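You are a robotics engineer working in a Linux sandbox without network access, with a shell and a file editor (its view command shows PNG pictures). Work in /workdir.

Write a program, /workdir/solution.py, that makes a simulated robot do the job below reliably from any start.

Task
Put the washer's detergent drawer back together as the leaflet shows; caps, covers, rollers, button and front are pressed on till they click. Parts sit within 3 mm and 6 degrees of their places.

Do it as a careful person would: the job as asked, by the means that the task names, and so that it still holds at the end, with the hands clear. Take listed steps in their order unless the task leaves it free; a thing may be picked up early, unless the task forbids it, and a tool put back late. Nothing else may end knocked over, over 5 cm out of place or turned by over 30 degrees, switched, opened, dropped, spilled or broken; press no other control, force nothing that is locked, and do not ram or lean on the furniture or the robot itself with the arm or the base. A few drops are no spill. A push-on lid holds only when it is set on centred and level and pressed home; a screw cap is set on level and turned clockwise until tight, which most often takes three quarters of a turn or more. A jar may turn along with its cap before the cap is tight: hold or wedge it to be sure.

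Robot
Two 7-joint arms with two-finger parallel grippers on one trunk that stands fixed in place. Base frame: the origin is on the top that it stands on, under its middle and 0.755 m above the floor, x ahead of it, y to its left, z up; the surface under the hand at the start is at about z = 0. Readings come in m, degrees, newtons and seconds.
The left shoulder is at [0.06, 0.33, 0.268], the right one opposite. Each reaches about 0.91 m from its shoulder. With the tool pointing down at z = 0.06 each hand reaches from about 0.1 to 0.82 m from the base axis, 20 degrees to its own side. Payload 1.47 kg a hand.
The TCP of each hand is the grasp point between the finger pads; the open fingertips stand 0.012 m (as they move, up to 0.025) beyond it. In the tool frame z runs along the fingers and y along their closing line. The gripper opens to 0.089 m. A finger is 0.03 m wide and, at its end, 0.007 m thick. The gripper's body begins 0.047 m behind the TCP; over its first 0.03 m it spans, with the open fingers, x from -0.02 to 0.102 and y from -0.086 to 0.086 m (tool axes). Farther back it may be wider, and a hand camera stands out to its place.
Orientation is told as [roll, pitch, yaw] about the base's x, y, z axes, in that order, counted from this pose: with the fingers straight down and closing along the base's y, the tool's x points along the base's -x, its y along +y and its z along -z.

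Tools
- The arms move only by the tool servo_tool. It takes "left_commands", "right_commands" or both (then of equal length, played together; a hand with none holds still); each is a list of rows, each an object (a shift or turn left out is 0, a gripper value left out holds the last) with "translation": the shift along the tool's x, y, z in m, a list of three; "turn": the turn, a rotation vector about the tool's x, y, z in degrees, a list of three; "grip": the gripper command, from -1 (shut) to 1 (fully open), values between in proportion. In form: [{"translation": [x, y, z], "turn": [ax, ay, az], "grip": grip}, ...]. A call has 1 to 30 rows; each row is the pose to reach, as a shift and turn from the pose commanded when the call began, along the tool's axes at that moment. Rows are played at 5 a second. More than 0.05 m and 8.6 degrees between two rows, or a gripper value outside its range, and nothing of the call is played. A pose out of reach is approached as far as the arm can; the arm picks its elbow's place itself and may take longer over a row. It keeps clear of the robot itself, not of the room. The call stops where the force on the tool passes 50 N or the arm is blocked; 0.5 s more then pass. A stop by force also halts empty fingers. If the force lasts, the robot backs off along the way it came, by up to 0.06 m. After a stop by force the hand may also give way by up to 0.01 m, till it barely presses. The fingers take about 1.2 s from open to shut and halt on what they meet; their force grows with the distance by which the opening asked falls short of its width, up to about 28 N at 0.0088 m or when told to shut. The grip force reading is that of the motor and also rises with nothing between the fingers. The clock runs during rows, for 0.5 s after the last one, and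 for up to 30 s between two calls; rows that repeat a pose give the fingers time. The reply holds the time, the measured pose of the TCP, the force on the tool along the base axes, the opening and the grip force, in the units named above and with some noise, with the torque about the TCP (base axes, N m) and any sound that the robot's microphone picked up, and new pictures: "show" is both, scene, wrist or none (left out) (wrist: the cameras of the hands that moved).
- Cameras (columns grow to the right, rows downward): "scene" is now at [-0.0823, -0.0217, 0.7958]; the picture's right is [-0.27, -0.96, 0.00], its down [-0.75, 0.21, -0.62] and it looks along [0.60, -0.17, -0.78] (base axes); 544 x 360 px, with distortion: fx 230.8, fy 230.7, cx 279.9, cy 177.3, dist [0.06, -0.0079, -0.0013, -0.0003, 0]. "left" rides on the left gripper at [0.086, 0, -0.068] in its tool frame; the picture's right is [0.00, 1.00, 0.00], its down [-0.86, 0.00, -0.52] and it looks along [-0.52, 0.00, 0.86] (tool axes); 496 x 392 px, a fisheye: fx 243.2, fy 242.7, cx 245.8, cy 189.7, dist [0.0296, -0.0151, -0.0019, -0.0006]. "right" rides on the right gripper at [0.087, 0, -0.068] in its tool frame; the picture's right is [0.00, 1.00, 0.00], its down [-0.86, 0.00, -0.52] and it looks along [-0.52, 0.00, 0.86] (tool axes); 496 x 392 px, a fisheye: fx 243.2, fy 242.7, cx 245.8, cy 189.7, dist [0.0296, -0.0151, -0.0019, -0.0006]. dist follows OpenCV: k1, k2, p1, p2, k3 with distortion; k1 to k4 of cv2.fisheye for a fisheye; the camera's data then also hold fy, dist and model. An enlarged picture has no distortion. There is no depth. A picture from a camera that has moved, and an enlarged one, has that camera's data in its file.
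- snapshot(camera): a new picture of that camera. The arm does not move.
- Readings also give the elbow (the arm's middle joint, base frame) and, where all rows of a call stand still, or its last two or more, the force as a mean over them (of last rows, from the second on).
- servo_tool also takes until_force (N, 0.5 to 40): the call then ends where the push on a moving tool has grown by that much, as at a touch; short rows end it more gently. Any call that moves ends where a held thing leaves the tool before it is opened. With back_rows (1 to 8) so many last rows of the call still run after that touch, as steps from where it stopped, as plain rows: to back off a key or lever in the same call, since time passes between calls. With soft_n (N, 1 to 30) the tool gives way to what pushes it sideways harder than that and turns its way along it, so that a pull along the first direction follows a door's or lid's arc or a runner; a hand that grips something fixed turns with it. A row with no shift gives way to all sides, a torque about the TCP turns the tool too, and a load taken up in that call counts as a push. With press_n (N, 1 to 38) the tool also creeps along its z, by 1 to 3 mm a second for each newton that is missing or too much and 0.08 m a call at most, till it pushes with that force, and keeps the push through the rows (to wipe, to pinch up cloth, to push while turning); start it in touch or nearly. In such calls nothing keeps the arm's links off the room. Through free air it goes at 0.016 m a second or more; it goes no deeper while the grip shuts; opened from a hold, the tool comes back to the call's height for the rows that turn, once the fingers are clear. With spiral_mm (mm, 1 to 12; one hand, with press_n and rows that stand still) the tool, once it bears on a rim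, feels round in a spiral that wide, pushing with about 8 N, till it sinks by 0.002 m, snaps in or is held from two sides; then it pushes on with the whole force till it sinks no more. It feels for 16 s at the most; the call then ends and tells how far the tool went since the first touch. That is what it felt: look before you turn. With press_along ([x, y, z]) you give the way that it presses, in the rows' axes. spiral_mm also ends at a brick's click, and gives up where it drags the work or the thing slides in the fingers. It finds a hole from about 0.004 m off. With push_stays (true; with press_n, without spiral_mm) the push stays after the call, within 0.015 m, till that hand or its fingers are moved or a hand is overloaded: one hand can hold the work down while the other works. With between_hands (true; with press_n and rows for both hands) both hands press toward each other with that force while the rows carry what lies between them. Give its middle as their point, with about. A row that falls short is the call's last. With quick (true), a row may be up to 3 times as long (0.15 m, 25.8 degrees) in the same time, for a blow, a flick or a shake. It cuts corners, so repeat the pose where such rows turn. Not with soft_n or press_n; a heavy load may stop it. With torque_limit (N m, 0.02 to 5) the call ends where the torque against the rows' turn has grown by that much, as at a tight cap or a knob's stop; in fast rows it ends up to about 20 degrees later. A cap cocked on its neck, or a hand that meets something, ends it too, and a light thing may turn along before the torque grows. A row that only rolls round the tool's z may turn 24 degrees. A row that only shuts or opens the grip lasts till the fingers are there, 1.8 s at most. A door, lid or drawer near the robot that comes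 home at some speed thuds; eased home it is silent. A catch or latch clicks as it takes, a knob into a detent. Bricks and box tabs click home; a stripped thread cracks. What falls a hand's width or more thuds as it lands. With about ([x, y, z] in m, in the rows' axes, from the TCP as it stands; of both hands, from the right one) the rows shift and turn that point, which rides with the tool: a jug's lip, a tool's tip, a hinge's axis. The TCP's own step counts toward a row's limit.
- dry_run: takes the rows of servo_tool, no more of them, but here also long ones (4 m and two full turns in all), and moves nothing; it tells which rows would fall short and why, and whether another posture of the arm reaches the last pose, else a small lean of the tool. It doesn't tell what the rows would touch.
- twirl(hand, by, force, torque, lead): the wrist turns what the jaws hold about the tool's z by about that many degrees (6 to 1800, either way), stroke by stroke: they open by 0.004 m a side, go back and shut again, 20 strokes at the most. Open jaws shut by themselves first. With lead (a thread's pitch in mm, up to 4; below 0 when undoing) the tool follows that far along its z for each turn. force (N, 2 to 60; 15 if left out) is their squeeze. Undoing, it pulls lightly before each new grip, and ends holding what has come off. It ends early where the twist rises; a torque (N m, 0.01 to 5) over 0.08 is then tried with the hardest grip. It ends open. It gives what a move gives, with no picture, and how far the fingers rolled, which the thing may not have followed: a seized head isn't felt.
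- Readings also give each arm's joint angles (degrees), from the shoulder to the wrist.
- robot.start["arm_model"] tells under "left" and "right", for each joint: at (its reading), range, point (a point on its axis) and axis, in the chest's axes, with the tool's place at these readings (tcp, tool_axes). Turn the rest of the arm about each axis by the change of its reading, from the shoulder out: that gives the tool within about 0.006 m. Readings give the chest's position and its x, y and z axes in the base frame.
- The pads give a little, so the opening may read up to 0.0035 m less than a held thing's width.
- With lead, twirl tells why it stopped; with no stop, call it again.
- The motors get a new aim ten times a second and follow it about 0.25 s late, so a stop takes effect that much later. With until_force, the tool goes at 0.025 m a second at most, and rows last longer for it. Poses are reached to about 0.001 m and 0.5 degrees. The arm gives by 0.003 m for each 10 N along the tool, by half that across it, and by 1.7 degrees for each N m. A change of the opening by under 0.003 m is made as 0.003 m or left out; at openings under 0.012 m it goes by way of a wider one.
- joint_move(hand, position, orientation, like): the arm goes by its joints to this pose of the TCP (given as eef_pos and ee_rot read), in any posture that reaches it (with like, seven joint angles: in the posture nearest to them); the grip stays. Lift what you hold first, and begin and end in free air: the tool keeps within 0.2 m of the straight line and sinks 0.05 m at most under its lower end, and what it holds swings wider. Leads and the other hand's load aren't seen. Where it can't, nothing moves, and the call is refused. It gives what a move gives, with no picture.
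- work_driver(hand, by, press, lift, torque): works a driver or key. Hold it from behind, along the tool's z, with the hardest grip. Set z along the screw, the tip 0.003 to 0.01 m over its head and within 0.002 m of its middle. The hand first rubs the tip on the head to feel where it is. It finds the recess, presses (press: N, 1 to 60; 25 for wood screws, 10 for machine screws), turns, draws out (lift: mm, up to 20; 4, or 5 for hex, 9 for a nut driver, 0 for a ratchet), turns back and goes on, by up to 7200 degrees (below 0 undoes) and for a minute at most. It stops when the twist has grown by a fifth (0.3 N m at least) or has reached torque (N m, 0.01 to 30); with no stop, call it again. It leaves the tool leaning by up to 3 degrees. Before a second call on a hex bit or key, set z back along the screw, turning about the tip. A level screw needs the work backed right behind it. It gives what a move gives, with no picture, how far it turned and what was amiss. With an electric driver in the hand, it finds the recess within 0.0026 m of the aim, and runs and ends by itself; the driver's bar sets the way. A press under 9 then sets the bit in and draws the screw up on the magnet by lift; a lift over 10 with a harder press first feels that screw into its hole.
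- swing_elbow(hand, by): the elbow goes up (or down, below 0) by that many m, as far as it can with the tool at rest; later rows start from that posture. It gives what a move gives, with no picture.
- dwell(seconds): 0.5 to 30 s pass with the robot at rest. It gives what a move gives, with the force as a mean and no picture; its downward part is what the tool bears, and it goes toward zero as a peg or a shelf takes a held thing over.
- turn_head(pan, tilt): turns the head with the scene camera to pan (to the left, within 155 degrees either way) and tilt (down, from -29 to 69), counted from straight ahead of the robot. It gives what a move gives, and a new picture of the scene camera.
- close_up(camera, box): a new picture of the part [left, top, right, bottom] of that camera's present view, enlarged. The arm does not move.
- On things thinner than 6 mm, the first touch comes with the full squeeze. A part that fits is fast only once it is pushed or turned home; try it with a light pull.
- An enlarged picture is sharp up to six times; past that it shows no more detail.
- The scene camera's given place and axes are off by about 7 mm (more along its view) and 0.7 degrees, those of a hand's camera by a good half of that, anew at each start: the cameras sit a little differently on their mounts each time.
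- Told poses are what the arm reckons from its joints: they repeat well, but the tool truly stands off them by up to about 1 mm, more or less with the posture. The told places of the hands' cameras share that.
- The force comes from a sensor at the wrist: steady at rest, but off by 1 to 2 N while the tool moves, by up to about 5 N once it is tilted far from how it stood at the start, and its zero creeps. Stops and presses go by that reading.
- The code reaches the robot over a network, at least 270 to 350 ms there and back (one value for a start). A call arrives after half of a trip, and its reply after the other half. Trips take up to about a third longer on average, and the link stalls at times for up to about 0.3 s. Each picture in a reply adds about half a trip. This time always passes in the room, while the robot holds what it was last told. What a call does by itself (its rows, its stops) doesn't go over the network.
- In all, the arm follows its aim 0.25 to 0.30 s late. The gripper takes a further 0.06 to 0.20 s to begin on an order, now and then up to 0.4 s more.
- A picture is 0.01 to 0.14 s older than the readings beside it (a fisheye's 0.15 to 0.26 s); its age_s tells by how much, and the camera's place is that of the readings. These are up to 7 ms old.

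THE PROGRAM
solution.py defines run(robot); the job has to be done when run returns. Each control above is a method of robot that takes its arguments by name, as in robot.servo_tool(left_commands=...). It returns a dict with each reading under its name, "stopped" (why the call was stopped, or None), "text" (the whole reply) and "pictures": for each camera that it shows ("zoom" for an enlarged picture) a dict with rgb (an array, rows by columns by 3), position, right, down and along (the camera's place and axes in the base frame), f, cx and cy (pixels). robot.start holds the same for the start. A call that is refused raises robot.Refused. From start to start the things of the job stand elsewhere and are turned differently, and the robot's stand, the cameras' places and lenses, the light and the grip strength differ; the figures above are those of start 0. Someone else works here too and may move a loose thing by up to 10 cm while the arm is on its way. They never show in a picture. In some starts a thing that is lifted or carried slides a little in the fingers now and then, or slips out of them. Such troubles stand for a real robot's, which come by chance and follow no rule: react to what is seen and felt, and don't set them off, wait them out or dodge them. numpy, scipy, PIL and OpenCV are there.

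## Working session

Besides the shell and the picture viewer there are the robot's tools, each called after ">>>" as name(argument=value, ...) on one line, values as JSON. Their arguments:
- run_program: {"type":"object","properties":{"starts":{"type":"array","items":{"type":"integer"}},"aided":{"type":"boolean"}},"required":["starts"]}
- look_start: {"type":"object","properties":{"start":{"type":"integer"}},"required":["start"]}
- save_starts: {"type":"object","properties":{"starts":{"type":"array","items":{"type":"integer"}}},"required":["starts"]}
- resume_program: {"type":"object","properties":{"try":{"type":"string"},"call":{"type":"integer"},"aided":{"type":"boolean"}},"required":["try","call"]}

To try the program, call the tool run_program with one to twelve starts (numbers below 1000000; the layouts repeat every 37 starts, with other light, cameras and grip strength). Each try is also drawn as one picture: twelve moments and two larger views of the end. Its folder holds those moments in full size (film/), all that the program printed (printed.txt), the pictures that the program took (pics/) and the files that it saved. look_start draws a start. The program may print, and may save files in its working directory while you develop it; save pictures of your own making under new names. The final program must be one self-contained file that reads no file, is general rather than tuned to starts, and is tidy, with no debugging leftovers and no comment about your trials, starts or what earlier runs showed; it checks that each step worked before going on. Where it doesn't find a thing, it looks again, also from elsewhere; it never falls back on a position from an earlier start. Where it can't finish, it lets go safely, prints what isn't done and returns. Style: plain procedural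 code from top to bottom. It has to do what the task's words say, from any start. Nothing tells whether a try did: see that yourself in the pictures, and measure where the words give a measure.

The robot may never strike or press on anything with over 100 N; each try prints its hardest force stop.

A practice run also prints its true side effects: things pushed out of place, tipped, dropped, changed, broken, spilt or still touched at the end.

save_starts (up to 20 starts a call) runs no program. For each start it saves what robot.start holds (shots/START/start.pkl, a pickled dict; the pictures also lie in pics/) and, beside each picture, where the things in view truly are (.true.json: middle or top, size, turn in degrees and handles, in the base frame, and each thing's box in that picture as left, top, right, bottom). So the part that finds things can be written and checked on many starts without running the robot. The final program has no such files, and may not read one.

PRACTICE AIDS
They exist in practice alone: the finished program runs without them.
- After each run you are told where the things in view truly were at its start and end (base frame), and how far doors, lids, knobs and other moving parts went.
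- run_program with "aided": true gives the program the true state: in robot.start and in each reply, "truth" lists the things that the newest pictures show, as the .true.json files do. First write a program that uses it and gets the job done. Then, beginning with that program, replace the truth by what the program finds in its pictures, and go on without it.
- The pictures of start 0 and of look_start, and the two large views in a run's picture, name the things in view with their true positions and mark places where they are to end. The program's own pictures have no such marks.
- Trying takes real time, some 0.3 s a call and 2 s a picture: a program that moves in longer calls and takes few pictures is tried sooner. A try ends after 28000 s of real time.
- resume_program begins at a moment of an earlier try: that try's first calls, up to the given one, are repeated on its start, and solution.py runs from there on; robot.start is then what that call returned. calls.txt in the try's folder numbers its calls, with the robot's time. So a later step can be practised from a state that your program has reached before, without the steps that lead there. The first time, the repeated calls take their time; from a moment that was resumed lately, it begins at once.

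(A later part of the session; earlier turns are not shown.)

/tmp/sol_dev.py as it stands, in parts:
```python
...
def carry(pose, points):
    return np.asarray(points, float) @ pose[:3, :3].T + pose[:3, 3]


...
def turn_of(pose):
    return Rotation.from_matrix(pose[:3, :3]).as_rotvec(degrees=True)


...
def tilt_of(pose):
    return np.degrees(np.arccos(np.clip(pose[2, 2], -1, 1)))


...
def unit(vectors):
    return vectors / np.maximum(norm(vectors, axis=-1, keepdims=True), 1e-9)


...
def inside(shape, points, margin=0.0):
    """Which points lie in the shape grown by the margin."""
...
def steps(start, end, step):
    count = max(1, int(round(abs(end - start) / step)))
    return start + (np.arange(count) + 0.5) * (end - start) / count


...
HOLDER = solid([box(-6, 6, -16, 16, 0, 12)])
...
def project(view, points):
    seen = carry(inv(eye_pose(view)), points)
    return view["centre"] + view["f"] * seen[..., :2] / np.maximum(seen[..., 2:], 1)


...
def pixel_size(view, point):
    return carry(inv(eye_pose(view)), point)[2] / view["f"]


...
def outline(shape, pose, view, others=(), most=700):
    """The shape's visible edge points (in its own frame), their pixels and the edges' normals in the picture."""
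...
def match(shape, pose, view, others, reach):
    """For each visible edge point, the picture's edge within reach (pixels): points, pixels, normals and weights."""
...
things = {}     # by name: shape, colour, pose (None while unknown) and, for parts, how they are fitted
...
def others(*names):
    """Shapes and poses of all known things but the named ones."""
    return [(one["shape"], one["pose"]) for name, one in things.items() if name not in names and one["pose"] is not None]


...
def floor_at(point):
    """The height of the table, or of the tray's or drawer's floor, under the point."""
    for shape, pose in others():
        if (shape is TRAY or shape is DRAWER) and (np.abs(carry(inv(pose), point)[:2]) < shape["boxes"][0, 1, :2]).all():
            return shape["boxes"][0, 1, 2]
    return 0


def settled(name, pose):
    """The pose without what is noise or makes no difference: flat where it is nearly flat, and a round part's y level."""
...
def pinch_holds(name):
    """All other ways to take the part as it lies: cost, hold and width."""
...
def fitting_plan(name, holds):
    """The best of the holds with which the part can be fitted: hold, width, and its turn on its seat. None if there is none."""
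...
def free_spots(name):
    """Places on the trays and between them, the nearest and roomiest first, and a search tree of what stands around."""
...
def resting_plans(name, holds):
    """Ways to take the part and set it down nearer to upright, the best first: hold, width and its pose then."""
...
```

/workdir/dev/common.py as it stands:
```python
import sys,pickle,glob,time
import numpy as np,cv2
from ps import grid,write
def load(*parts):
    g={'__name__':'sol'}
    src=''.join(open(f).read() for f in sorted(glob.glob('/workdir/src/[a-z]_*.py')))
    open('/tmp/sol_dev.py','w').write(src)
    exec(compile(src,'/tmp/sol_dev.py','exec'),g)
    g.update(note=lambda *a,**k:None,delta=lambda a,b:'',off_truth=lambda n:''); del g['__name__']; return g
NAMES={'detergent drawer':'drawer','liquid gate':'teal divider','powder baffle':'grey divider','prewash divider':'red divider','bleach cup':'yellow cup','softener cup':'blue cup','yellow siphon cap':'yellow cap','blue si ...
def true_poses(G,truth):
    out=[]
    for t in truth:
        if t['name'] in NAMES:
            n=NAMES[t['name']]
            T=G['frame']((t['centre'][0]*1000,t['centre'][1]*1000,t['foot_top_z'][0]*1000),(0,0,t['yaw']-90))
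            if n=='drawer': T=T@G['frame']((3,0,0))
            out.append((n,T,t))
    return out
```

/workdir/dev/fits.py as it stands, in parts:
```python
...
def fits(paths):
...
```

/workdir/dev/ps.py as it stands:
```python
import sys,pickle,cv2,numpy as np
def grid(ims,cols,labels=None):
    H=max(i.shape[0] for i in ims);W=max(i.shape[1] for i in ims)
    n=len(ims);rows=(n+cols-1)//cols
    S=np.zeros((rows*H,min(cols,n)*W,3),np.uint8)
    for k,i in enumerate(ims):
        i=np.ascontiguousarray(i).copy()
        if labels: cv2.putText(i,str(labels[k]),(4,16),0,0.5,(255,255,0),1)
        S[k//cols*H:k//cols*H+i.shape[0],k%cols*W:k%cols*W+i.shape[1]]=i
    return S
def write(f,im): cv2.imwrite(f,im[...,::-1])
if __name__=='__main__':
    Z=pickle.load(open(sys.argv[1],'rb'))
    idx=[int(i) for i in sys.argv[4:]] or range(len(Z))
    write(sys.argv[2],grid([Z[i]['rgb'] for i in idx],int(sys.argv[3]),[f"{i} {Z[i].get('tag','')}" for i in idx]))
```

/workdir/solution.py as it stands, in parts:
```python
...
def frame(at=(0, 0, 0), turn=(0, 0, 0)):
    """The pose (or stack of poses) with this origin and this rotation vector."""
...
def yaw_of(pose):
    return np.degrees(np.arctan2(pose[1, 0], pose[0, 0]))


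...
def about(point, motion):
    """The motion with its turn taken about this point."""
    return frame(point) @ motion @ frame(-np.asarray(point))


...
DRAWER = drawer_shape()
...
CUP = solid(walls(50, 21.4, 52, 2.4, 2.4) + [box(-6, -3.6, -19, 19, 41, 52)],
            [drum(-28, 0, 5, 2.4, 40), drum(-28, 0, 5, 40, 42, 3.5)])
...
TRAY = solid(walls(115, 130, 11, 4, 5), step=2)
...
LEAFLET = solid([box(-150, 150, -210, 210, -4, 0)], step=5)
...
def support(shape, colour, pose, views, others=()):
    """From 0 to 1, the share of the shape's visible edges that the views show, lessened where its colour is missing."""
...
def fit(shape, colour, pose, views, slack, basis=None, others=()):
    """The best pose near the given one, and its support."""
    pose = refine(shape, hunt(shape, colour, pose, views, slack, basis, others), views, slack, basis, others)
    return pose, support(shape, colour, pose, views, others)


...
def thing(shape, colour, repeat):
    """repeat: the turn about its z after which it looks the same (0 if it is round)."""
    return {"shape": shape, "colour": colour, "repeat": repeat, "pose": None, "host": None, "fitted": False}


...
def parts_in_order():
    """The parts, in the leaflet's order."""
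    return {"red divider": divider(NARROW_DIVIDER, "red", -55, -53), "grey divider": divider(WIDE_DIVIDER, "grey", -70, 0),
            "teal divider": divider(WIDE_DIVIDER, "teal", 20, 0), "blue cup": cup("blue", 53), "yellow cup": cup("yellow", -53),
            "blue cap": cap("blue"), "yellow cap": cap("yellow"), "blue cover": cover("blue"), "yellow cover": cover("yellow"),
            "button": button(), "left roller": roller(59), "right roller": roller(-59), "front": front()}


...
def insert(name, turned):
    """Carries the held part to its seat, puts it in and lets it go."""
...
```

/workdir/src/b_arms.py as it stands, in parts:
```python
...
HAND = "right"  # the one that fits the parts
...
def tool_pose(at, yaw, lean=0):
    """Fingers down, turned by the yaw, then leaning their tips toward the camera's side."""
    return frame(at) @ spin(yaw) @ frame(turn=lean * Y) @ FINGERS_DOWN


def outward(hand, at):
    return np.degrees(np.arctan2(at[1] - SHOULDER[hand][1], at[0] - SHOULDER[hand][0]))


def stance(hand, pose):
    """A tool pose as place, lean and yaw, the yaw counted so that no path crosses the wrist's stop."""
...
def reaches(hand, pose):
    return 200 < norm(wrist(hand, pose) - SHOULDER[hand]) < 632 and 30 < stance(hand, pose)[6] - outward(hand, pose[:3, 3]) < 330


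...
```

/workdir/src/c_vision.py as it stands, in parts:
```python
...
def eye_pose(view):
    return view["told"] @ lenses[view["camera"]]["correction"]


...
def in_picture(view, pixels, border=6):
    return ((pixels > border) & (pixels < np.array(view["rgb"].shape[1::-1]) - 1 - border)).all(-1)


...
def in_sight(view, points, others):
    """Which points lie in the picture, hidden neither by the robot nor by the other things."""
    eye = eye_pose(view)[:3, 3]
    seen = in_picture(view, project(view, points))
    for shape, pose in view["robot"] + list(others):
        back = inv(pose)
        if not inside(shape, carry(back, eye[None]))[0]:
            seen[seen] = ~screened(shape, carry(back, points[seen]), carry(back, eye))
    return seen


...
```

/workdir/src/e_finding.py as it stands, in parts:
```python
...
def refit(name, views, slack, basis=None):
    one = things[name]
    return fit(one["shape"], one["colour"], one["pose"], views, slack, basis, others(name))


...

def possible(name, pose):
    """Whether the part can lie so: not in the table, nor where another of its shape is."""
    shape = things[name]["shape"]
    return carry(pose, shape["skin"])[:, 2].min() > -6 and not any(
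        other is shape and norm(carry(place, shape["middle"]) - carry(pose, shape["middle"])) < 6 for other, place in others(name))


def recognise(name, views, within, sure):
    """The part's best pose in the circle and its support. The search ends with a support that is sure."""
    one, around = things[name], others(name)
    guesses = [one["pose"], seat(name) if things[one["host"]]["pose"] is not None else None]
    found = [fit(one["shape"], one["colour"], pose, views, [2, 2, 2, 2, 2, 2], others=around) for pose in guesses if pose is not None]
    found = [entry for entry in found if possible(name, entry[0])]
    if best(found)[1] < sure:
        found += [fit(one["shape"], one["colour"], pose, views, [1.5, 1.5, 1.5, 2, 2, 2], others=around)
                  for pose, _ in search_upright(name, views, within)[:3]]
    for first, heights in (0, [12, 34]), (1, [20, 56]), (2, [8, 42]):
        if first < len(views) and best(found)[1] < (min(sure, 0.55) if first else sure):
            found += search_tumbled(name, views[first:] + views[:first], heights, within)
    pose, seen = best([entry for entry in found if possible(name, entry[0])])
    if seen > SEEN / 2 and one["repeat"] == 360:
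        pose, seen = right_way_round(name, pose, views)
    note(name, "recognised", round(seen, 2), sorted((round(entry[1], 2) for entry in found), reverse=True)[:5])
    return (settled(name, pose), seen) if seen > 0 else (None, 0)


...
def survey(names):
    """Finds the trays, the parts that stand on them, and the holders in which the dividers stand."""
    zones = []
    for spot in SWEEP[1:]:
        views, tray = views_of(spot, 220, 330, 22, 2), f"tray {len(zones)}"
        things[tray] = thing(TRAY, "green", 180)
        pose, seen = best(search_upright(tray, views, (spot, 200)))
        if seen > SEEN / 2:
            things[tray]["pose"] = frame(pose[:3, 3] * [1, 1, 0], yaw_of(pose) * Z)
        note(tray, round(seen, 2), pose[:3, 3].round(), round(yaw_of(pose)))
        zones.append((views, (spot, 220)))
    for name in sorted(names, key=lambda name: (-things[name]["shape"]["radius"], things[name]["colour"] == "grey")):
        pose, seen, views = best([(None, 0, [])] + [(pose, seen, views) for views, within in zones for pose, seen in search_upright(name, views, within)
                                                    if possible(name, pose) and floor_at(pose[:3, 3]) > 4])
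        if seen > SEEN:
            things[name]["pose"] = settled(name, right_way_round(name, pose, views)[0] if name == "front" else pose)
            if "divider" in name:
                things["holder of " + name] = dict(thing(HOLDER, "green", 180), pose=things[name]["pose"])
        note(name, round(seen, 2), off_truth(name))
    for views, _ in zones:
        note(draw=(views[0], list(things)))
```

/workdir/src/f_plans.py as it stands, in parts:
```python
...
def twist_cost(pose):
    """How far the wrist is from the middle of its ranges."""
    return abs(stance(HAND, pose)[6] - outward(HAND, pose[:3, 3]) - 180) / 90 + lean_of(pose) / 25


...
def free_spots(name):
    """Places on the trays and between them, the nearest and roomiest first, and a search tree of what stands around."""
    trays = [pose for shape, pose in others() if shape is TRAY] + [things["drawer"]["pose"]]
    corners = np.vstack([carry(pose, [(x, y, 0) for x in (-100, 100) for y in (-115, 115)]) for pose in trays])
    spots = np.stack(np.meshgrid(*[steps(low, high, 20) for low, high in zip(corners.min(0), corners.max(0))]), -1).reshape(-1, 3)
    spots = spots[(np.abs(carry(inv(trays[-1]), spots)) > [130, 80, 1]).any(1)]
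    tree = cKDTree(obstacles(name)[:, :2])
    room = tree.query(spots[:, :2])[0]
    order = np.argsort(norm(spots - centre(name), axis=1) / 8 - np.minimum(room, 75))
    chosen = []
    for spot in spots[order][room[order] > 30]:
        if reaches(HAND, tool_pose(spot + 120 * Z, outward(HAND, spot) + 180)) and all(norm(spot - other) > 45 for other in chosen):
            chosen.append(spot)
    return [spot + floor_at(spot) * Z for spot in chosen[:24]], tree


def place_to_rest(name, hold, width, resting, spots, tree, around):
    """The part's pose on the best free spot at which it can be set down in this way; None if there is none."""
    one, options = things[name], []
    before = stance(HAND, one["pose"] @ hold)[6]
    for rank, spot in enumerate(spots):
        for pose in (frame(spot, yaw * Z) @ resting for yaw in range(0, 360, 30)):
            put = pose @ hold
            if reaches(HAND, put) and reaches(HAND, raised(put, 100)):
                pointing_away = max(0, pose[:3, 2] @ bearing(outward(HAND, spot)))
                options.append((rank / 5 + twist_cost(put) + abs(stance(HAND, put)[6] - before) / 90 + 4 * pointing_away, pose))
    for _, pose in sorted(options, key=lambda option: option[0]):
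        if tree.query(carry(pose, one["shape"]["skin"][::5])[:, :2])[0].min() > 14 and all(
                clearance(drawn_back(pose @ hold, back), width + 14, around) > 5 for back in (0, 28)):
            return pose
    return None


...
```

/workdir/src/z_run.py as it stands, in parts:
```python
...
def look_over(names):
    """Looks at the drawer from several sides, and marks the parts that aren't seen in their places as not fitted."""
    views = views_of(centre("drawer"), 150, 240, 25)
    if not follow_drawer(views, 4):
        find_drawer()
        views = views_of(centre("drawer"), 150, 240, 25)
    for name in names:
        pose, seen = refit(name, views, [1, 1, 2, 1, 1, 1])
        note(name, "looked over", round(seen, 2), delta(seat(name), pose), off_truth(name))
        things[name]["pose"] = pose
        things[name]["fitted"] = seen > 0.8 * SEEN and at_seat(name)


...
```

```bash
cd /workdir; python3 - <<'E'
import re
p='src/e_finding.py'; s=open(p).read()
old=s[s.index('def possible('):s.index('def recognise(')]
new='''def possible(name, pose, views):
    """Whether the part can be seen to lie so: not in the table or in another thing, and not nearly hidden in all views."""
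    shape, around = things[name]["shape"], others(name)
    skin = carry(pose, shape["skin"])
    for other, place in around:
        if other is shape and norm(carry(place, shape["middle"]) - carry(pose, shape["middle"])) < 6:
            return False
        if other is not HOLDER and inside(other, carry(inv(place), skin), -2).mean() > 0.1:
            return False
    return skin[:, 2].min() > -6 and any(
        len(outline(shape, pose, view, around)[0]) > 0.25 * len(outline(shape, pose, view)[0]) for view in views)


'''
s=s.replace(old,new)
s=s.replace('possible(name, entry[0])','possible(name, entry[0], views)').replace('possible(name, pose) and','possible(name, pose, views) and')
open(p,'w').write(s)
p='src/z_run.py'; s=open(p).read()
s=s.replace('refit(name, views, [1, 1, 2, 1, 1, 1])','refit(name, views, [0.7, 0.7, 1, 0.5, 0.5, 0.5])')
open(p,'w').write(s)
E
cat dev/t_plan.py | head -40; grep -h "looked over" runs/024_*/log.txt | cut -c1-150 | sort -k3,4 | awk '{$1="";$2="";print}' | head -70
```

```text
from common import *
from t_tumble import *
out={}
for f in('016_start4','016_start8'): out.update(pickle.load(open(f'/tmp/tumble_{f}.pkl','rb'))[2])
for r in sys.argv[1:]:
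    D=scene(r); P={}
    for i,y in enumerate((-450,80)):
        things[f'tray {i}']=thing(TRAY,'green',180); V=D['views'][y]
        p,s=best(search_upright(f'tray {i}',V,(np.array([530,y,20]),200))); things[f'tray {i}']['pose']=frame(p[:3,3]*[1,1,0],yaw_of(p)*Z); print('tray',s,p[:3,3].round(),yaw_of(p))
    things['leaflet']=dict(thing(LEAFLET,'white',360),pose=frame((280,-200,135),(0,60,0)))
    for (rr,k),p in out.items():
        if rr!=r: continue
        n=NAMES[k[0]]; n=[d for d in D['dropped'] if n in d and d not in P][0]
        if 'cup' in n: p,s=right_way_round(n,p,D['views'][k]); print(n,tilt_of(p),D['truth'][k]['tilt'])
        things[n]['pose']=P[n]=settled(n,p)
    for n in P:
        t0=time.time(); h=things[n]['host']; keep=things[h]['pose']
        if h!='drawer': things[h]['pose']=seat(h)
        plan=fitting_plan(n,usual_holds(n)); kind='usual'; holds=[]
        if not plan: holds=list(pinch_holds(n)); plan=fitting_plan(n,holds); kind='pinch'
        if plan: put=seat(n)@plan[2]@plan[0]
        things[h]['pose']=keep
        if not plan:
            plan=next(resting_plans(n,holds),None); kind='rest'
            if plan: put=plan[2]@plan[0]; kind+=' tilt %.0f'%tilt_of(plan[2])
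        print(r[-7:],n,'tilt %.0f'%tilt_of(P[n]),kind,len(holds),(stance(HAND,P[n]@plan[0]).round().astype(int),round(plan[1]),stance(HAND,put).round().astype(int)) if plan else None,'%.0fs'%(time.time()-t0),flush=True)
  blue cap looked over 0.81 [-0.7 0.3 0.6 0.4 1.2 -30.5] off [-3.5, 1.4, 1.6] yaw -1.5 tilt 0
  blue cap looked over 0.82 [-0.5 -0.4 0.4 -0.4 0.7 -29.7] off [0.7, -1.2, 0.5] yaw -1.5 tilt 0
  blue cap looked over 0.77 [-1.9 -0.5 -0.0 -0.7 2.2 0.5] off [-1.5, 2.1, 1.5] yaw 0.0 tilt 0
  blue cap looked over 0.83 [-1.4 -1.1 0.0 -1.5 1.8 -15.6] off [-2.3, 1.4, 1.0] yaw 7.1 tilt 0
  blue cap looked over 0.72 [-2.3 -0.1 0.3 -0.8 2.9 -30.2] off [-0.6, -1.4, 0.3] yaw -0.0 tilt 0
  blue cover looked over 0.62 [-0.2 -0.7 -0.0 0.4 0.9 -0.8] off [-1.8, 1.0, 1.2] yaw 0.3 tilt 0
  blue cover looked over 0.73 [-0.1 0.1 -0.0 -0.8 -0.1 -179.9] off [-1.1, -0.8, 1.6] yaw 0.5 tilt 0
  blue cover looked over 0.73 [-0.3 -0.2 -1.5 -3.1 -1.4 -179.8] off [-2.3, 0.7, -0.5] yaw 0.1 tilt 0
  blue cover looked over 0.62 [-0.2 -0.5 -1.3 2.5 1.8 179.5] off [-1.5, 1.7, 2.0] yaw -0.5 tilt 0
  blue cover looked over 0.6 [-0.2 -0.2 -1.6 3.8 0.4 179.6] off [0.5, -0.9, 1.0] yaw -0.2 tilt 0
  blue cup looked over 0.73 [0.3 -0.2 0.7 -0.8 -0.9 0.8] off [-2.2, 0.9, -0.6] yaw 0.1 tilt 0
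  blue cup looked over 0.73 [0.4 0.3 0.5 -0.0 -0.7 -0.1] off [0.5, -0.7, 0.8] yaw 0.4 tilt 0
  blue cup looked over 0.68 [1.7 -0.1 1.7 0.6 -1.6 0.3] off [-1.4, 0.8, -0.8] yaw -0.2 tilt 0
  blue cup looked over 0.83 [1.8 1.4 1.5 1.1 -1.8 0.3] off [-0.9, 0.5, -0.6] yaw -0.5 tilt 0
  blue cup looked over 0.67 [1.6 0.2 1.4 -0.1 -2.5 -0.4] off [-0.1, -1.3, -0.9] yaw -0.1 tilt 0
  button looked over 0.79 [0.1 -0.1 0.7 0.6 0.2 29.4] off [-0.6, 0.2, 0.9] yaw -1.4 tilt 0
  button looked over 0.78 [0.1 0.1 0.4 0.6 0.5 30.8] off [-0.3, -1.0, 0.5] yaw -2.6 tilt 0
  button looked over 0.79 [0.1 0.3 0.3 0.7 -0.1 16.2] off [-0.9, 0.9, 0.2] yaw -0.6 tilt 0
  button looked over 0.85 [0.0 0.1 0.2 -0.0 -0.1 30.1] off [-0.3, -0.1, 0.3] yaw 3.0 tilt 0
  button looked over 0.72 [-0.4 0.2 0.1 0.5 0.9 -0.2] off [1.4, -0.5, 0.4] yaw -0.8 tilt 0
  front looked over 0.77 [0.2 0.0 -0.2 0.0 -0.6 -0.0] off [-1.9, 0.6, -0.5] yaw 0.4 tilt 0
  front looked over 0.8 [0.5 0.0 -0.9 -0.2 -0.1 -0.2] off [-0.3, -0.9, -0.7] yaw -0.2 tilt 0
  front looked over 0.79 [0.6 -0.1 -0.6 -0.0 -0.4 0.1] off [-2.6, 0.8, -0.8] yaw -0.4 tilt 0
  front looked over 0.82 [0.6 0.1 -0.2 -0.1 -0.6 -0.1] off [0.1, -0.7, -1.9] yaw -0.5 tilt 0
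  front looked over 0.74 [-1.0 -0.2 -0.9 -0.1 0.8 0.2] off [1.6, -0.4, -0.9] yaw 0.4 tilt 0
  grey divider looked over 0.85 [-0.3 0.7 0.3 0.6 -1.1 179.6] off [-0.6, 0.6, 0.2] yaw 0.5 tilt 0
  grey divider looked over 0.85 [-0.4 1.3 -0.2 1.2 0.3 -0.8] off [-0.4, -0.6, 0.1] yaw -0.0 tilt 0
  grey divider looked over 0.78 [-0.1 0.9 -0.2 0.3 0.4 -179.8] off [-1.0, 0.8, 0.0] yaw 0.2 tilt 0
  grey divider looked over 0.86 [0.1 0.8 0.2 -0.0 -0.4 -180.0] off [0.1, -0.2, -0.5] yaw -0.2 tilt 0
  grey divider looked over 0.8 [-0.6 -0.3 -0.2 -0.9 -0.1 -179.8] off [1.9, -0.7, -0.3] yaw -0.2 tilt 0
  left roller looked over 0.76 [0.4 -0.3 0.1 -0.5 -0.7 14.9] off [-1.5, -0.0, 0.7] yaw -3.4 tilt 0
  left roller looked over 0.72 [0.3 0.0 0.1 -0.1 -0.8 0.4] off [-0.8, -1.0, 0.5] yaw 3.6 tilt 0
  left roller looked over 0.75 [0.1 -0.2 0.0 -0.5 1.1 15.2] off [-2.1, 1.4, 0.2] yaw 8.9 tilt 0
  left roller looked over 0.76 [-0.1 0.1 -0.2 -0.1 0.5 14.4] off [-0.4, -0.1, 0.6] yaw -6.6 tilt 0
  left roller looked over 0.73 [0.2 -0.2 -0.1 -0.8 -1.0 14.8] off [0.4, -0.9, 0.4] yaw 5.0 tilt 0
  red divider looked over 0.8 [-0.1 -0.7 -0.2 0.5 1.4 180.0] off [-0.7, 0.7, 0.1] yaw 0.1 tilt 0
  red divider looked over 0.78 [-0.3 -0.9 -0.2 -1.1 0.4 -0.2] off [0.4, -0.8, -0.4] yaw -0.1 tilt 0
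  red divider looked over 0.78 [0.3 0.6 -0.3 -0.0 -0.7 -0.7] off [-1.4, 0.8, -0.4] yaw 0.0 tilt 0
  red divider looked over 0.8 [-0.2 -0.3 0.2 -1.5 -0.0 0.6] off [-0.1, -0.6, -0.5] yaw -0.1 tilt 0
  red divider looked over 0.72 [-0.0 -0.1 -0.5 -0.2 -2.0 -179.6] off [1.4, -1.4, -0.0] yaw -1.0 tilt 0
  right roller looked over 0.72 [0.4 0.1 0.2 0.3 -1.3 1.1] off [-1.5, 0.7, 0.5] yaw 3.1 tilt 0
  right roller looked over 0.69 [0.3 -0.0 0.2 0.5 -0.6 -0.5] off [-0.2, -1.2, 0.7] yaw 12.4 tilt 0
  right roller looked over 0.55 [0.3 -0.2 -0.2 -0.0 -0.1 30.0] off [-2.1, 0.8, 0.5] yaw 11.7 tilt 0
  right roller looked over 0.76 [0.0 -0.1 -0.0 0.3 -0.2 16.0] off [-0.4, 0.1, 0.1] yaw -1.5 tilt 0
  right roller looked over 0.63 [0.3 0.0 -0.2 -0.3 -1.3 15.7] off [0.6, -0.8, 0.4] yaw 1.0 tilt 0
  teal divider looked over 0.84 [0.4 0.4 0.6 0.5 0.4 -179.8] off [-1.5, 0.6, -0.2] yaw 0.1 tilt 0
  teal divider looked over 0.91 [0.6 1.0 0.1 0.5 0.6 -179.4] off [-0.2, -0.8, -0.2] yaw -0.1 tilt 0
  teal divider looked over 0.58 [0.3 0.2 -0.1 1.1 0.5 -178.9] off [-0.9, 0.9, -0.9] yaw -0.3 tilt 0
  teal divider looked over 0.8 [0.4 1.0 0.5 0.4 -0.2 0.9] off [0.2, -0.2, -1.1] yaw -0.0 tilt 0
  teal divider looked over 0.68 [0.2 0.1 -0.5 -0.0 -0.2 0.2] off [1.0, -0.1, -0.3] yaw -0.3 tilt 0
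  yellow cap looked over 0.82 [-1.3 0.5 0.2 -0.0 2.0 -45.1] off [-2.5, 1.5, 0.4] yaw -3.0 tilt 0
  yellow cap looked over 0.78 [-1.6 0.0 0.1 0.2 2.2 -0.2] off [-1.0, -0.7, 0.9] yaw -36.9 tilt 0
  yellow cap looked over 0.73 [-1.1 -0.2 0.1 -0.3 1.5 -15.0] off [-3.2, 1.9, 2.3] yaw 1.8 tilt 0
  yellow cap looked over 0.84 [-1.6 -0.0 -0.0 -0.1 2.2 -15.3] off [-1.9, -0.0, -0.4] yaw -4.0 tilt 0
  yellow cap looked over 0.75 [-0.8 0.6 0.5 0.6 1.1 -29.7] off [-0.5, -0.7, 1.0] yaw 1.5 tilt 0
  yellow cover looked over 0.69 [-0.2 0.2 -1.1 1.0 1.9 0.3] off [-1.0, 0.8, 1.2] yaw 0.8 tilt 0
  yellow cover looked over 0.7 [-0.1 0.2 -1.7 -2.9 0.6 -179.9] off [-0.6, -0.5, 0.9] yaw 0.6 tilt 0
  yellow cover looked over 0.75 [-0.1 0.2 -1.4 -0.4 2.0 -0.1] off [-2.1, 0.7, -0.0] yaw 0.3 tilt 0
  yellow cover looked over 0.7 [-0.1 0.2 -1.7 0.4 2.1 0.1] off [-1.3, -0.6, -1.2] yaw 0.6 tilt 0
  yellow cover looked over 0.71 [-0.2 0.2 -0.1 0.6 0.6 0.2] off [0.7, -1.1, 0.3] yaw -0.4 tilt 0
  yellow cup looked over 0.81 [0.9 -0.2 1.4 -0.9 -1.7 -0.3] off [-2.3, 1.6, -0.5] yaw -0.2 tilt 0
  yellow cup looked over 0.79 [1.2 -0.2 1.6 -0.5 -2.0 -0.6] off [1.9, -1.0, 0.3] yaw -0.9 tilt 0
  yellow cup looked over 0.68 [2.4 -0.3 1.6 -0.2 -2.0 -0.3] off [-2.7, 0.4, -0.5] yaw 0.4 tilt 0
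  yellow cup looked over 0.65 [1.5 -0.8 1.9 -0.7 -2.2 -0.6] off [-1.2, 0.5, -0.9] yaw 0.0 tilt 0
  yellow cup looked over 0.78 [0.5 -0.8 0.5 -1.1 -0.7 -0.7] off [-0.0, -0.9, -0.6] yaw -0.8 tilt 0
```

```bash
cd /workdir/dev; cat > t_rest.py <<'E'
from fits import *
run,name,call=sys.argv[1],sys.argv[2],int(sys.argv[3])
for f in fits([f'/workdir/runs/{run}/calls.pkl']):
    if f['call']==call and f['name']==name:
        things[name]['pose']=settled(name,f['pose'])
        t0=time.time(); holds=list(pinch_holds(name)); print(len(holds),time.time()-t0)
        print('fit',fitting_plan(name,holds) is not None, time.time()-t0)
        spots,tree=free_spots(name); print(len(spots),np.round(spots)[:,:2].tolist())
        for i,(hold,width,pose) in enumerate(resting_plans(name,holds)):
            print(stance(HAND,things[name]['pose']@hold).round(),width,stance(HAND,pose@hold).round(),round(tilt_of(pose)),round(time.time()-t0,1))
            if i>3: break
        break
E
python3 t_rest.py 024_start16 "blue cup" 121
```

```text
34 1.4526333808898926
fit False 1.4543242454528809
19 [[476.0, 51.0], [654.0, -147.0], [595.0, -147.0], [535.0, -127.0], [396.0, -127.0], [654.0, 31.0], [396.0, -207.0], [654.0, -28.0], [654.0, -88.0], [456.0, -365.0], [396.0, -345.0], [654.0, -385.0], [654.0, -326.0], [535.0, -385.0], [555.0, -623.0], [654.0, -484.0], [654.0, -544.0], [654.0, -603.0], [654.0, -663.0]]
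[461.  62.  73.   0.  35.  -0. 180.] 42.8 [ 632. -109.   32.  -42.  -25.    0.  120.] 96 1.6
[507.  62.  77.   0.  25.  -0. 180.] 42.8 [ 633. -110.   79.  -51.  -30.    0.  120.] 96 1.6
[461.  62.  66.  -0. -35.   0. 180.] 42.8 [504.  35.  86.  24.  42.  -0. 150.] 96 1.7
[467.  62.  71.  -0. -25.   0. 180.] 42.8 [ 574. -590.   81.  -51.   29.    0.  240.] 96 1.8
[480.  62.  78.  -0. -35.   0. 180.] 42.8 [ 578. -583.   68.  -42.   24.    0.  240.] 96 1.9
```

```bash
cd /workdir; python3 - <<'E'
p='src/f_plans.py'; s=open(p).read()
s=s.replace("steps(low, high, 20) for low, high in zip(corners.min(0), corners.max(0))","steps(low, high, 8) for low, high in zip(corners.min(0), corners.max(0))")
s=s.replace("""        if reaches(HAND, tool_pose(spot + 120 * Z, outward(HAND, spot) + 180)) and all(norm(spot - other) > 45 for other in chosen):
            chosen.append(spot)
    return [spot + floor_at(spot) * Z for spot in chosen[:24]], tree""","""        if all(norm(spot - other) > 25 for other in chosen) and reaches(HAND, tool_pose(spot + 120 * Z, outward(HAND, spot) + 180)):
            chosen.append(spot)
    return [spot + floor_at(spot) * Z for spot in chosen[:50]], tree""")
s=s.replace("options.append((rank / 5 + twist_cost(put)","options.append((rank / 10 + twist_cost(put)")
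s=s.replace("[0].min() > 14 and all(","[0].min() > 10 and all(")
s=s.replace("width + 14, around) > 5 for back","width + 12, around) > 3 for back")
open(p,'w').write(s)
E
cd dev; python3 t_rest.py 024_start16 "blue cup" 121
```

```text
34 1.3833413124084473
fit False 1.385897159576416
50 [[462.0, 44.0], [494.0, 44.0], [660.0, -148.0], [438.0, 52.0], [486.0, 20.0], [470.0, 68.0], [454.0, 20.0], [509.0, 68.0], [628.0, -148.0], [597.0, -140.0], [517.0, 36.0], [430.0, 28.0], [509.0, 12.0], [557.0, -132.0], [525.0, 132.0], [462.0, 140.0], [652.0, -124.0], [390.0, -132.0], [509.0, -124.0], [660.0, 28.0], [660.0, -4.0], [660.0, -36.0], [620.0, -124.0], [660.0, -100.0], [660.0, -68.0], [390.0, -204.0], [486.0, -116.0], [652.0, -172.0], [454.0, -116.0], [533.0, -116.0], [414.0, -116.0], [581.0, -116.0], [390.0, -164.0], [605.0, -164.0], [573.0, -156.0], [422.0, -356.0], [398.0, -340.0], [660.0, -388.0], [454.0, -364.0], [660.0, -324.0], [494.0, -372.0], [660.0, -292.0], [660.0, -356.0], [525.0, -380.0], [390.0, -364.0], [628.0, -388.0], [557.0, -388.0], [605.0, -396.0], [660.0, -420.0], [549.0, -621.0]]
[461.  62.  73.   0.  35.  -0. 180.] 42.8 [ 638. -110.   32.  -42.  -25.    0.  120.] 96 1.7
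[507.  62.  77.   0.  25.  -0. 180.] 42.8 [440.  82.  84. -51. -30.   0. 120.] 96 1.9
[461.  62.  66.  -0. -35.   0. 180.] 42.8 [490.  28.  86.  24.  42.  -0. 150.] 96 2.0
[467.  62.  71.  -0. -25.   0. 180.] 42.8 [443.  77.  81. -51. -29.   0. 300.] 96 2.1
[480.  62.  78.  -0. -35.   0. 180.] 42.8 [439.  84.  68. -42. -24.   0. 300.] 96 2.3
```

>>> look_start(start=16)

```text
time_s: 0.0
left_eef_pos: [0.3845, 0.0745, 0.3233]
left_ee_rot: [0.0, 0.0, 0.0]
left_contact_force: [0.0, 0.0, 0.0]
left_moment: [0.0, 0.0, 0.0]
left_width: 0.0889
left_gripper_force: 0.1
left_joint angles: [46.7, -13.0, -7.5, 114.8, -1.7, 78.1, -140.3]
left_elbow: [0.055, 0.346, 0.5649]
right_eef_pos: [0.4724, -0.3281, 0.2482]
right_ee_rot: [0.0, 0.1, 0.0]
right_contact_force: [0.0, 0.0, 0.0]
right_moment: [0.0, 0.0, 0.0]
right_width: 0.0889
right_gripper_force: 0.1
right_joint angles: [76.4, -32.3, -64.3, 124.2, -30.1, 73.7, -154.5]
right_elbow: [0.074, -0.4749, 0.5279]
chest position: [0.0001, -0.0001, 0.268]
chest axes: [[1.0, -0.0002, 0.0], [0.0002, 1.0, 0.0], [0.0, 0.0, 1.0]]
head pan, tilt: [-18.1, 45.2]
pictures: runs/025_start16/pics/000_scene.png, runs/025_start16/pics/000_right.png, runs/025_start16/pics/000_left.png
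```

```bash
cd /workdir/dev; cat > grab.py <<'E'
"""grab.py run func: replays a run's own program and pickles the state at each call of func -> /tmp/grab/run_func.pkl"""
import sys,os,pickle,copy
run,func=sys.argv[1:3]; last=int(sys.argv[3]) if len(sys.argv)>3 else 10**9; d='/workdir/runs/'+run
start,calls=pickle.load(open(d+'/calls.pkl','rb'))[:2]
class Done(BaseException): pass
class R:
    class Refused(Exception): pass
    def __init__(s): s.start=start; s.i=0
    def dry_run(s,**k): return {'text':'every row is in reach'}
    def __getattr__(s,n):
        def f(**k):
            if s.i>=min(last,len(calls)): raise Done
            c=calls[s.i]; s.i+=1; assert c[0]==n,(s.i,c[0],n)
            if isinstance(c[2],tuple): raise R.Refused(*c[2])
            return c[2]
        return f
src=open(d+'/solution.py').read().split('# ---- development only')[0]
os.makedirs('/tmp/grab',exist_ok=True)
g=dict(note=lambda *a,**k:None,delta=lambda a,b:'',off_truth=lambda n:''); exec(compile(src,'sol','exec'),g)
out=[]; robot=R(); orig=g[func]
def strip(a):
    if isinstance(a,dict) and 'rgb' in a: return {k:a[k] for k in('rgb','f','centre','told','camera','robot')}
    if isinstance(a,list): return [strip(x) for x in a]
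    return a
def wrap(*a,**k):
    out.append(dict(call=robot.i,args=[strip(x) for x in a],poses={n:t['pose'] for n,t in g['things'].items()},fitted={n:t['fitted'] for n,t in g['things'].items()},
      lenses={c:{k:l[k].copy() for k in('correction','white','place')} for c,l in g['lenses'].items()}))
    return orig(*a,**k)
g[func]=wrap
try: g['run'](robot)
except Done: pass
pickle.dump(out,open(f'/tmp/grab/{run}_{func}.pkl','wb')); print(len(out),[(o['call'],o['args'][0] if isinstance(o['args'][0],str) else '') for o in out])
E
cat > st.py <<'E'
from common import *
G=load();globals().update(G)
def restore(f):
    things.clear(); things.update(parts_in_order(),drawer=thing(DRAWER,'white',360))
    for n,q in f['poses'].items():
        if n not in things: things[n]=thing(TRAY if 'tray' in n else LEAFLET if 'leaf' in n else HOLDER,'green',180)
        things[n]['pose']=q; things[n]['fitted']=f.get('fitted',{}).get(n,False)
    for k,l in f['lenses'].items(): lenses[k]=l
def grabbed(run,func):
    for f in pickle.load(open(f'/tmp/grab/{run}_{func}.pkl','rb')):
        restore(f); yield f
def drawn(view,shape,pose,around=()):
    im=view['rgb'].copy()
    for u in outline(shape,pose,view,around)[1].round().astype(int): im[u[1],u[0]]=(255,0,255)
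    return im
E
time python3 grab.py 024_start16 right_way_round 145
cat > /tmp/q.py <<'E'
import sys; sys.path.insert(0,'/workdir/dev')
from st import *
for f in grabbed('024_start16','right_way_round'):
    name,pose,views=f['args']
    if 'cup' not in name: continue
    shape,colour=CUP,things[name]['colour']
    print(f['call'],name,round(tilt_of(pose)))
    ims=[]
    for one in (pose @ about(shape["middle"], frame(turn=180 * axis)) for axis in (0 * X, X, Y, Z)):
        p,s=fit(shape, colour, one, views, [1.5, 1.5, 1.5, 2, 2, 2], others=others(name))
        print('  ',round(tilt_of(p)),round(yaw_of(p)),round(s,2),[round(support(shape,colour,p,[v],others(name)),2) for v in views],[len(outline(shape,p,v,others(name))[0]) for v in views])
        ims+=[cv2.resize(drawn(v,shape,p,others(name)),(400,400)) for v in views]
    if f['call']==117 and name=='blue cup': write('/workdir/dev/a.png',grid(ims,3,['']*len(ims)))
E
python3 /tmp/q.py
```

```text
blue cup: the hand has met something on its way down
4 [(28, 'front'), (117, 'yellow cup'), (117, 'blue cup'), (141, 'blue cup')]
117 yellow cup 1
   0 0 0.82 [0.78, 0.8, 0.9] [737, 796, 551]
   179 0 0.88 [0.89, 0.81, 0.99] [631, 664, 406]
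   180 180 0.88 [0.89, 0.81, 0.97] [629, 662, 406]
   0 180 0.71 [0.7, 0.7, 0.73] [757, 811, 501]
117 blue cup 180
   180 180 0.78 [0.95, 0.71, 0.68] [648, 648, 720]
   0 180 0.59 [0.77, 0.45, 0.53] [880, 843, 792]
   0 0 0.73 [0.92, 0.69, 0.6] [693, 690, 809]
   180 0 0.77 [0.95, 0.7, 0.68] [648, 648, 720]
141 blue cup 90
   90 -10 0.77 [0.82, 0.76, 0.72] [720, 905, 720]
   90 63 0.74 [0.87, 0.83, 0.54] [846, 720, 917]
   90 -124 0.73 [0.84, 0.82, 0.55] [846, 720, 902]
   90 -178 0.75 [0.82, 0.72, 0.72] [720, 892, 720]
real	1m50.539s
user	1m48.006s
sys	0m1.632s
```

```bash
cd /workdir/dev; cat > /tmp/q.py <<'E'
import sys; sys.path.insert(0,'/workdir/dev')
from st import *
def drawm(v,shape,p,around):
    im=cv2.resize(v['rgb'],None,fx=3,fy=3,interpolation=cv2.INTER_CUBIC); im=np.clip(im*1.6,0,255).astype(np.uint8)
    near=max(1,0.5/pixel_size(v,carry(p,shape['middle'])))
    pts,pix,nor,w=match(shape,p,v,around,2.5*near); u=project(v,carry(p,pts)); ok=np.minimum(1,2*w)*(norm(pix-u,axis=1)<near)
    for a,o,ww in zip(u,ok,w): cv2.circle(im,tuple((a*3+1).round().astype(int)),1,(0,255,0) if o>0.5 else (255,0,0) if ww>0.25 else (255,255,0),-1)
    c=(u.mean(0)*3).astype(int); h=330; im=cv2.copyMakeBorder(im,h,h,h,h,0); return cv2.resize(im[c[1]:c[1]+2*h,c[0]:c[0]+2*h],(500,500),interpolation=cv2.INTER_AREA)
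for f in grabbed('024_start16','right_way_round'):
    name,pose,views=f['args']
    if not(f['call']==117 and name=='blue cup'): continue
    shape,colour=CUP,things[name]['colour']; ims=[]; print(len(CUP['points']),views[0]['rgb'].shape)
    for one in (pose @ about(shape["middle"], frame(turn=180 * axis)) for axis in (0 * X, Y)):
        p,s=fit(shape, colour, one, views, [1.5, 1.5, 1.5, 2, 2, 2], others=others(name)); print(p[:3,3].round(1),turn_of(p).round(1))
        ims+=[drawm(v,shape,p,others(name)) for v in views]
    write('/workdir/dev/a.png',grid(ims,3,['']*len(ims)))
E
python3 /tmp/q.py
```

```text
1210 (496, 496, 3)
[485.3  61.6  57. ] [  0.6 180.   -0.3]
[485.3  61.4   4.7] [-0.3 -0.  -0.4]
```

View /workdir/dev/a.png

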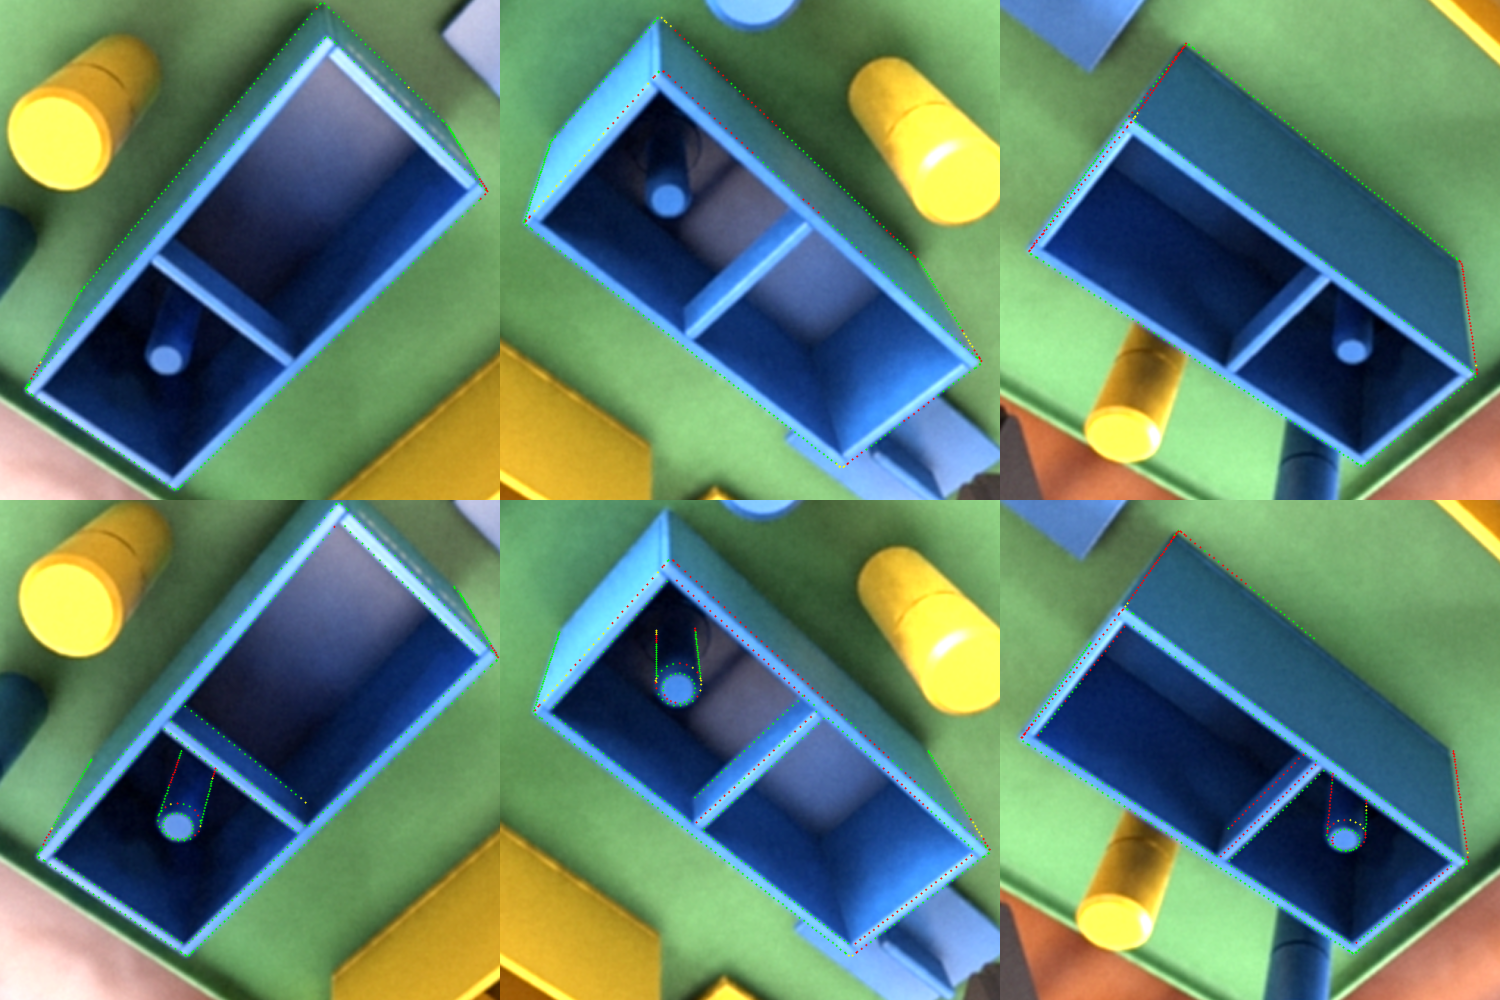

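```bash
cd /workdir; python3 - <<'E'
p='src/c_vision.py'; s=open(p).read()
s=s.replace('''    eye = eye_pose(view)[:3, 3]
    seen = in_picture(view, project(view, points))
    for shape, pose in view["robot"]''','''    eye = eye_pose(view)[:3, 3]
    seen = in_picture(view, project(view, points))
    points = points + 1.5 * unit(eye - points)      # what a point rests on doesn't hide it
    for shape, pose in view["robot"]''')
open(p,'w').write(s)
E
cat > /tmp/q.py <<'E'
import sys; sys.path.insert(0,'/workdir/dev')
from st import *
for f in grabbed('024_start16','right_way_round'):
    name,pose,views=f['args']
    if 'cup' not in name: continue
    shape,colour=CUP,things[name]['colour']
    print(f['call'],name,round(tilt_of(pose)))
    for one in (pose @ about(shape["middle"], frame(turn=180 * axis)) for axis in (0 * X, X, Y, Z)):
        p,s=fit(shape, colour, one, views, [1.5, 1.5, 1.5, 2, 2, 2], others=others(name))
        n=sum(len(outline(shape,p,v,others(name))[0]) for v in views)
        print('  ',round(tilt_of(p)),round(yaw_of(p)),round(s,2),n,round((s-.25)*n))
E
python3 /tmp/q.py; cat dev/t_tumble.py; ls /tmp/tumble_* runs/016_start4
```

```text
117 yellow cup 1
   1 0 0.77 2458 1281
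   179 0 0.85 1879 1127
   179 180 0.85 1879 1135
   1 180 0.69 2410 1061
117 blue cup 180
   180 180 0.78 2016 1062
   0 180 0.66 2705 1097
   0 0 0.75 2717 1368
   180 0 0.77 2016 1057
141 blue cup 90
   90 -10 0.77 2345 1210
   90 63 0.74 2483 1206
   90 -124 0.73 2468 1180
   90 -178 0.75 2332 1172
from common import *
G=load();globals().update(G)
def scene(r):
    D=pickle.load(open(f'../runs/{r}/drop.pkl','rb'));lenses.update(D['lenses'])
    things.clear(); things.update(drawer=thing(DRAWER,'white',360),**parts_in_order())
    for n,p in D['poses'].items(): things[n]['pose']=p
    for k,t in D['truth'].items():
        if t['name']=='detergent drawer': things['drawer']['pose']=true_poses(G,[t])[0][1]
    return D
if __name__=='__main__':
  ims=[];lab=[];out={}
  for r in sys.argv[1:]:
    D=scene(r)
    for k,V in D['views'].items():
        if not isinstance(k,tuple): continue
        n=NAMES[k[0]]; n=[d for d in D['dropped'] if n in d][0]; t=D['truth'][k]; c=np.array(k[1])*1000
        t0=time.time(); V=V[1:]+V[:1]; keep=things[n]['pose']; things[n]['pose']=None
        F=search_tumbled(n,V,[c[2]+8],(c+[6,-5,0],30))
        if not F: print(r,n,'none'); continue
        p,s=right_way_round(n,F[0][0],V); things[n]['pose']=p; out[r,k]=p
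        print(r[-7:],n,'%.2f/%.2f'%(s,F[0][1]),'err %.1f'%norm(centre(n)-c),'tilt %.0f/%d'%(tilt_of(p),t['tilt']),'%.0fs'%(time.time()-t0),flush=True)
        im=V[0]['rgb'].copy()
        for u in outline(things[n]['shape'],p,V[0],others(n))[1].round().astype(int): cv2.circle(im,tuple(map(int,u)),1,(255,0,255),-1)
        ims.append(cv2.resize(im,(230,230),interpolation=cv2.INTER_AREA));lab.append('%s %.2f'%(n[:9],s))
        if 'roller' in n: things[n]['pose']=keep
  pickle.dump((ims,lab,out),open('/tmp/tumble_%s.pkl'%sys.argv[1],'wb'))
/tmp/tumble_016_start4.pkl
/tmp/tumble_016_start8.pkl

runs/016_start4:
calls.txt
d001.png
d002.png
d003.png
d004.png
d005.png
d006.png
d007.png
d008.png
d009.png
d010.png
d011.png
d012.png
d013.png
drop.pkl
film
film.png
log.txt
pics
printed.txt
solution.py
```

```bash
cd /workdir/dev; cat >> st.py <<'E'
def drawm(v,shape,p,around,size=380):
    im=cv2.resize(v['rgb'],None,fx=3,fy=3,interpolation=cv2.INTER_CUBIC); im=np.clip(im*1.6,0,255).astype(np.uint8)
    near=max(1,0.5/pixel_size(v,carry(p,shape['middle'])))
    pts,pix,nor,w=match(shape,p,v,around,2.5*near); u=project(v,carry(p,pts)); ok=np.minimum(1,2*w)*(norm(pix-u,axis=1)<near)
    for a,o,ww in zip(u,ok,w): cv2.circle(im,tuple((a*3+1).round().astype(int)),2,(0,255,0) if o>0.5 else (255,0,0) if ww>0.25 else (255,255,0),-1)
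    if not len(u): return cv2.resize(im,(size,size))
    c=((u.min(0)+u.max(0))/2*3).astype(int); h=int(np.ptp(u,axis=0).max()*1.7+20); im=cv2.copyMakeBorder(im,h,h,h,h,0); return cv2.resize(im[c[1]:c[1]+2*h,c[0]:c[0]+2*h],(size,size),interpolation=cv2.INTER_AREA)
E
cat > /tmp/q.py <<'E'
import sys; sys.path.insert(0,'/workdir/dev')
from st import *
for f in grabbed('024_start16','right_way_round'):
    name,pose,views=f['args']
    if not(f['call']==141): continue
    shape,colour=CUP,things[name]['colour']; ims=[]
    for one in (pose @ about(shape["middle"], frame(turn=180 * axis)) for axis in (0 * X, X)):
        p,s=fit(shape, colour, one, views, [1.5, 1.5, 1.5, 2, 2, 2], others=others(name)); print(p[:3,3].round(1),p[:3,0].round(1),p[:3,2].round(1))
        ims+=[drawm(v,shape,p,others(name)) for v in views]
    write('/workdir/dev/a.png',grid(ims,3,['']*len(ims)))
E
python3 /tmp/q.py
```

```text
[ 665.8 -164.    49.5] [ 0. -0.  1.] [-0.5  0.9  0. ]
[ 640.3 -118.6   49.5] [0. 0. 1.] [ 0.5 -0.9  0. ]
```

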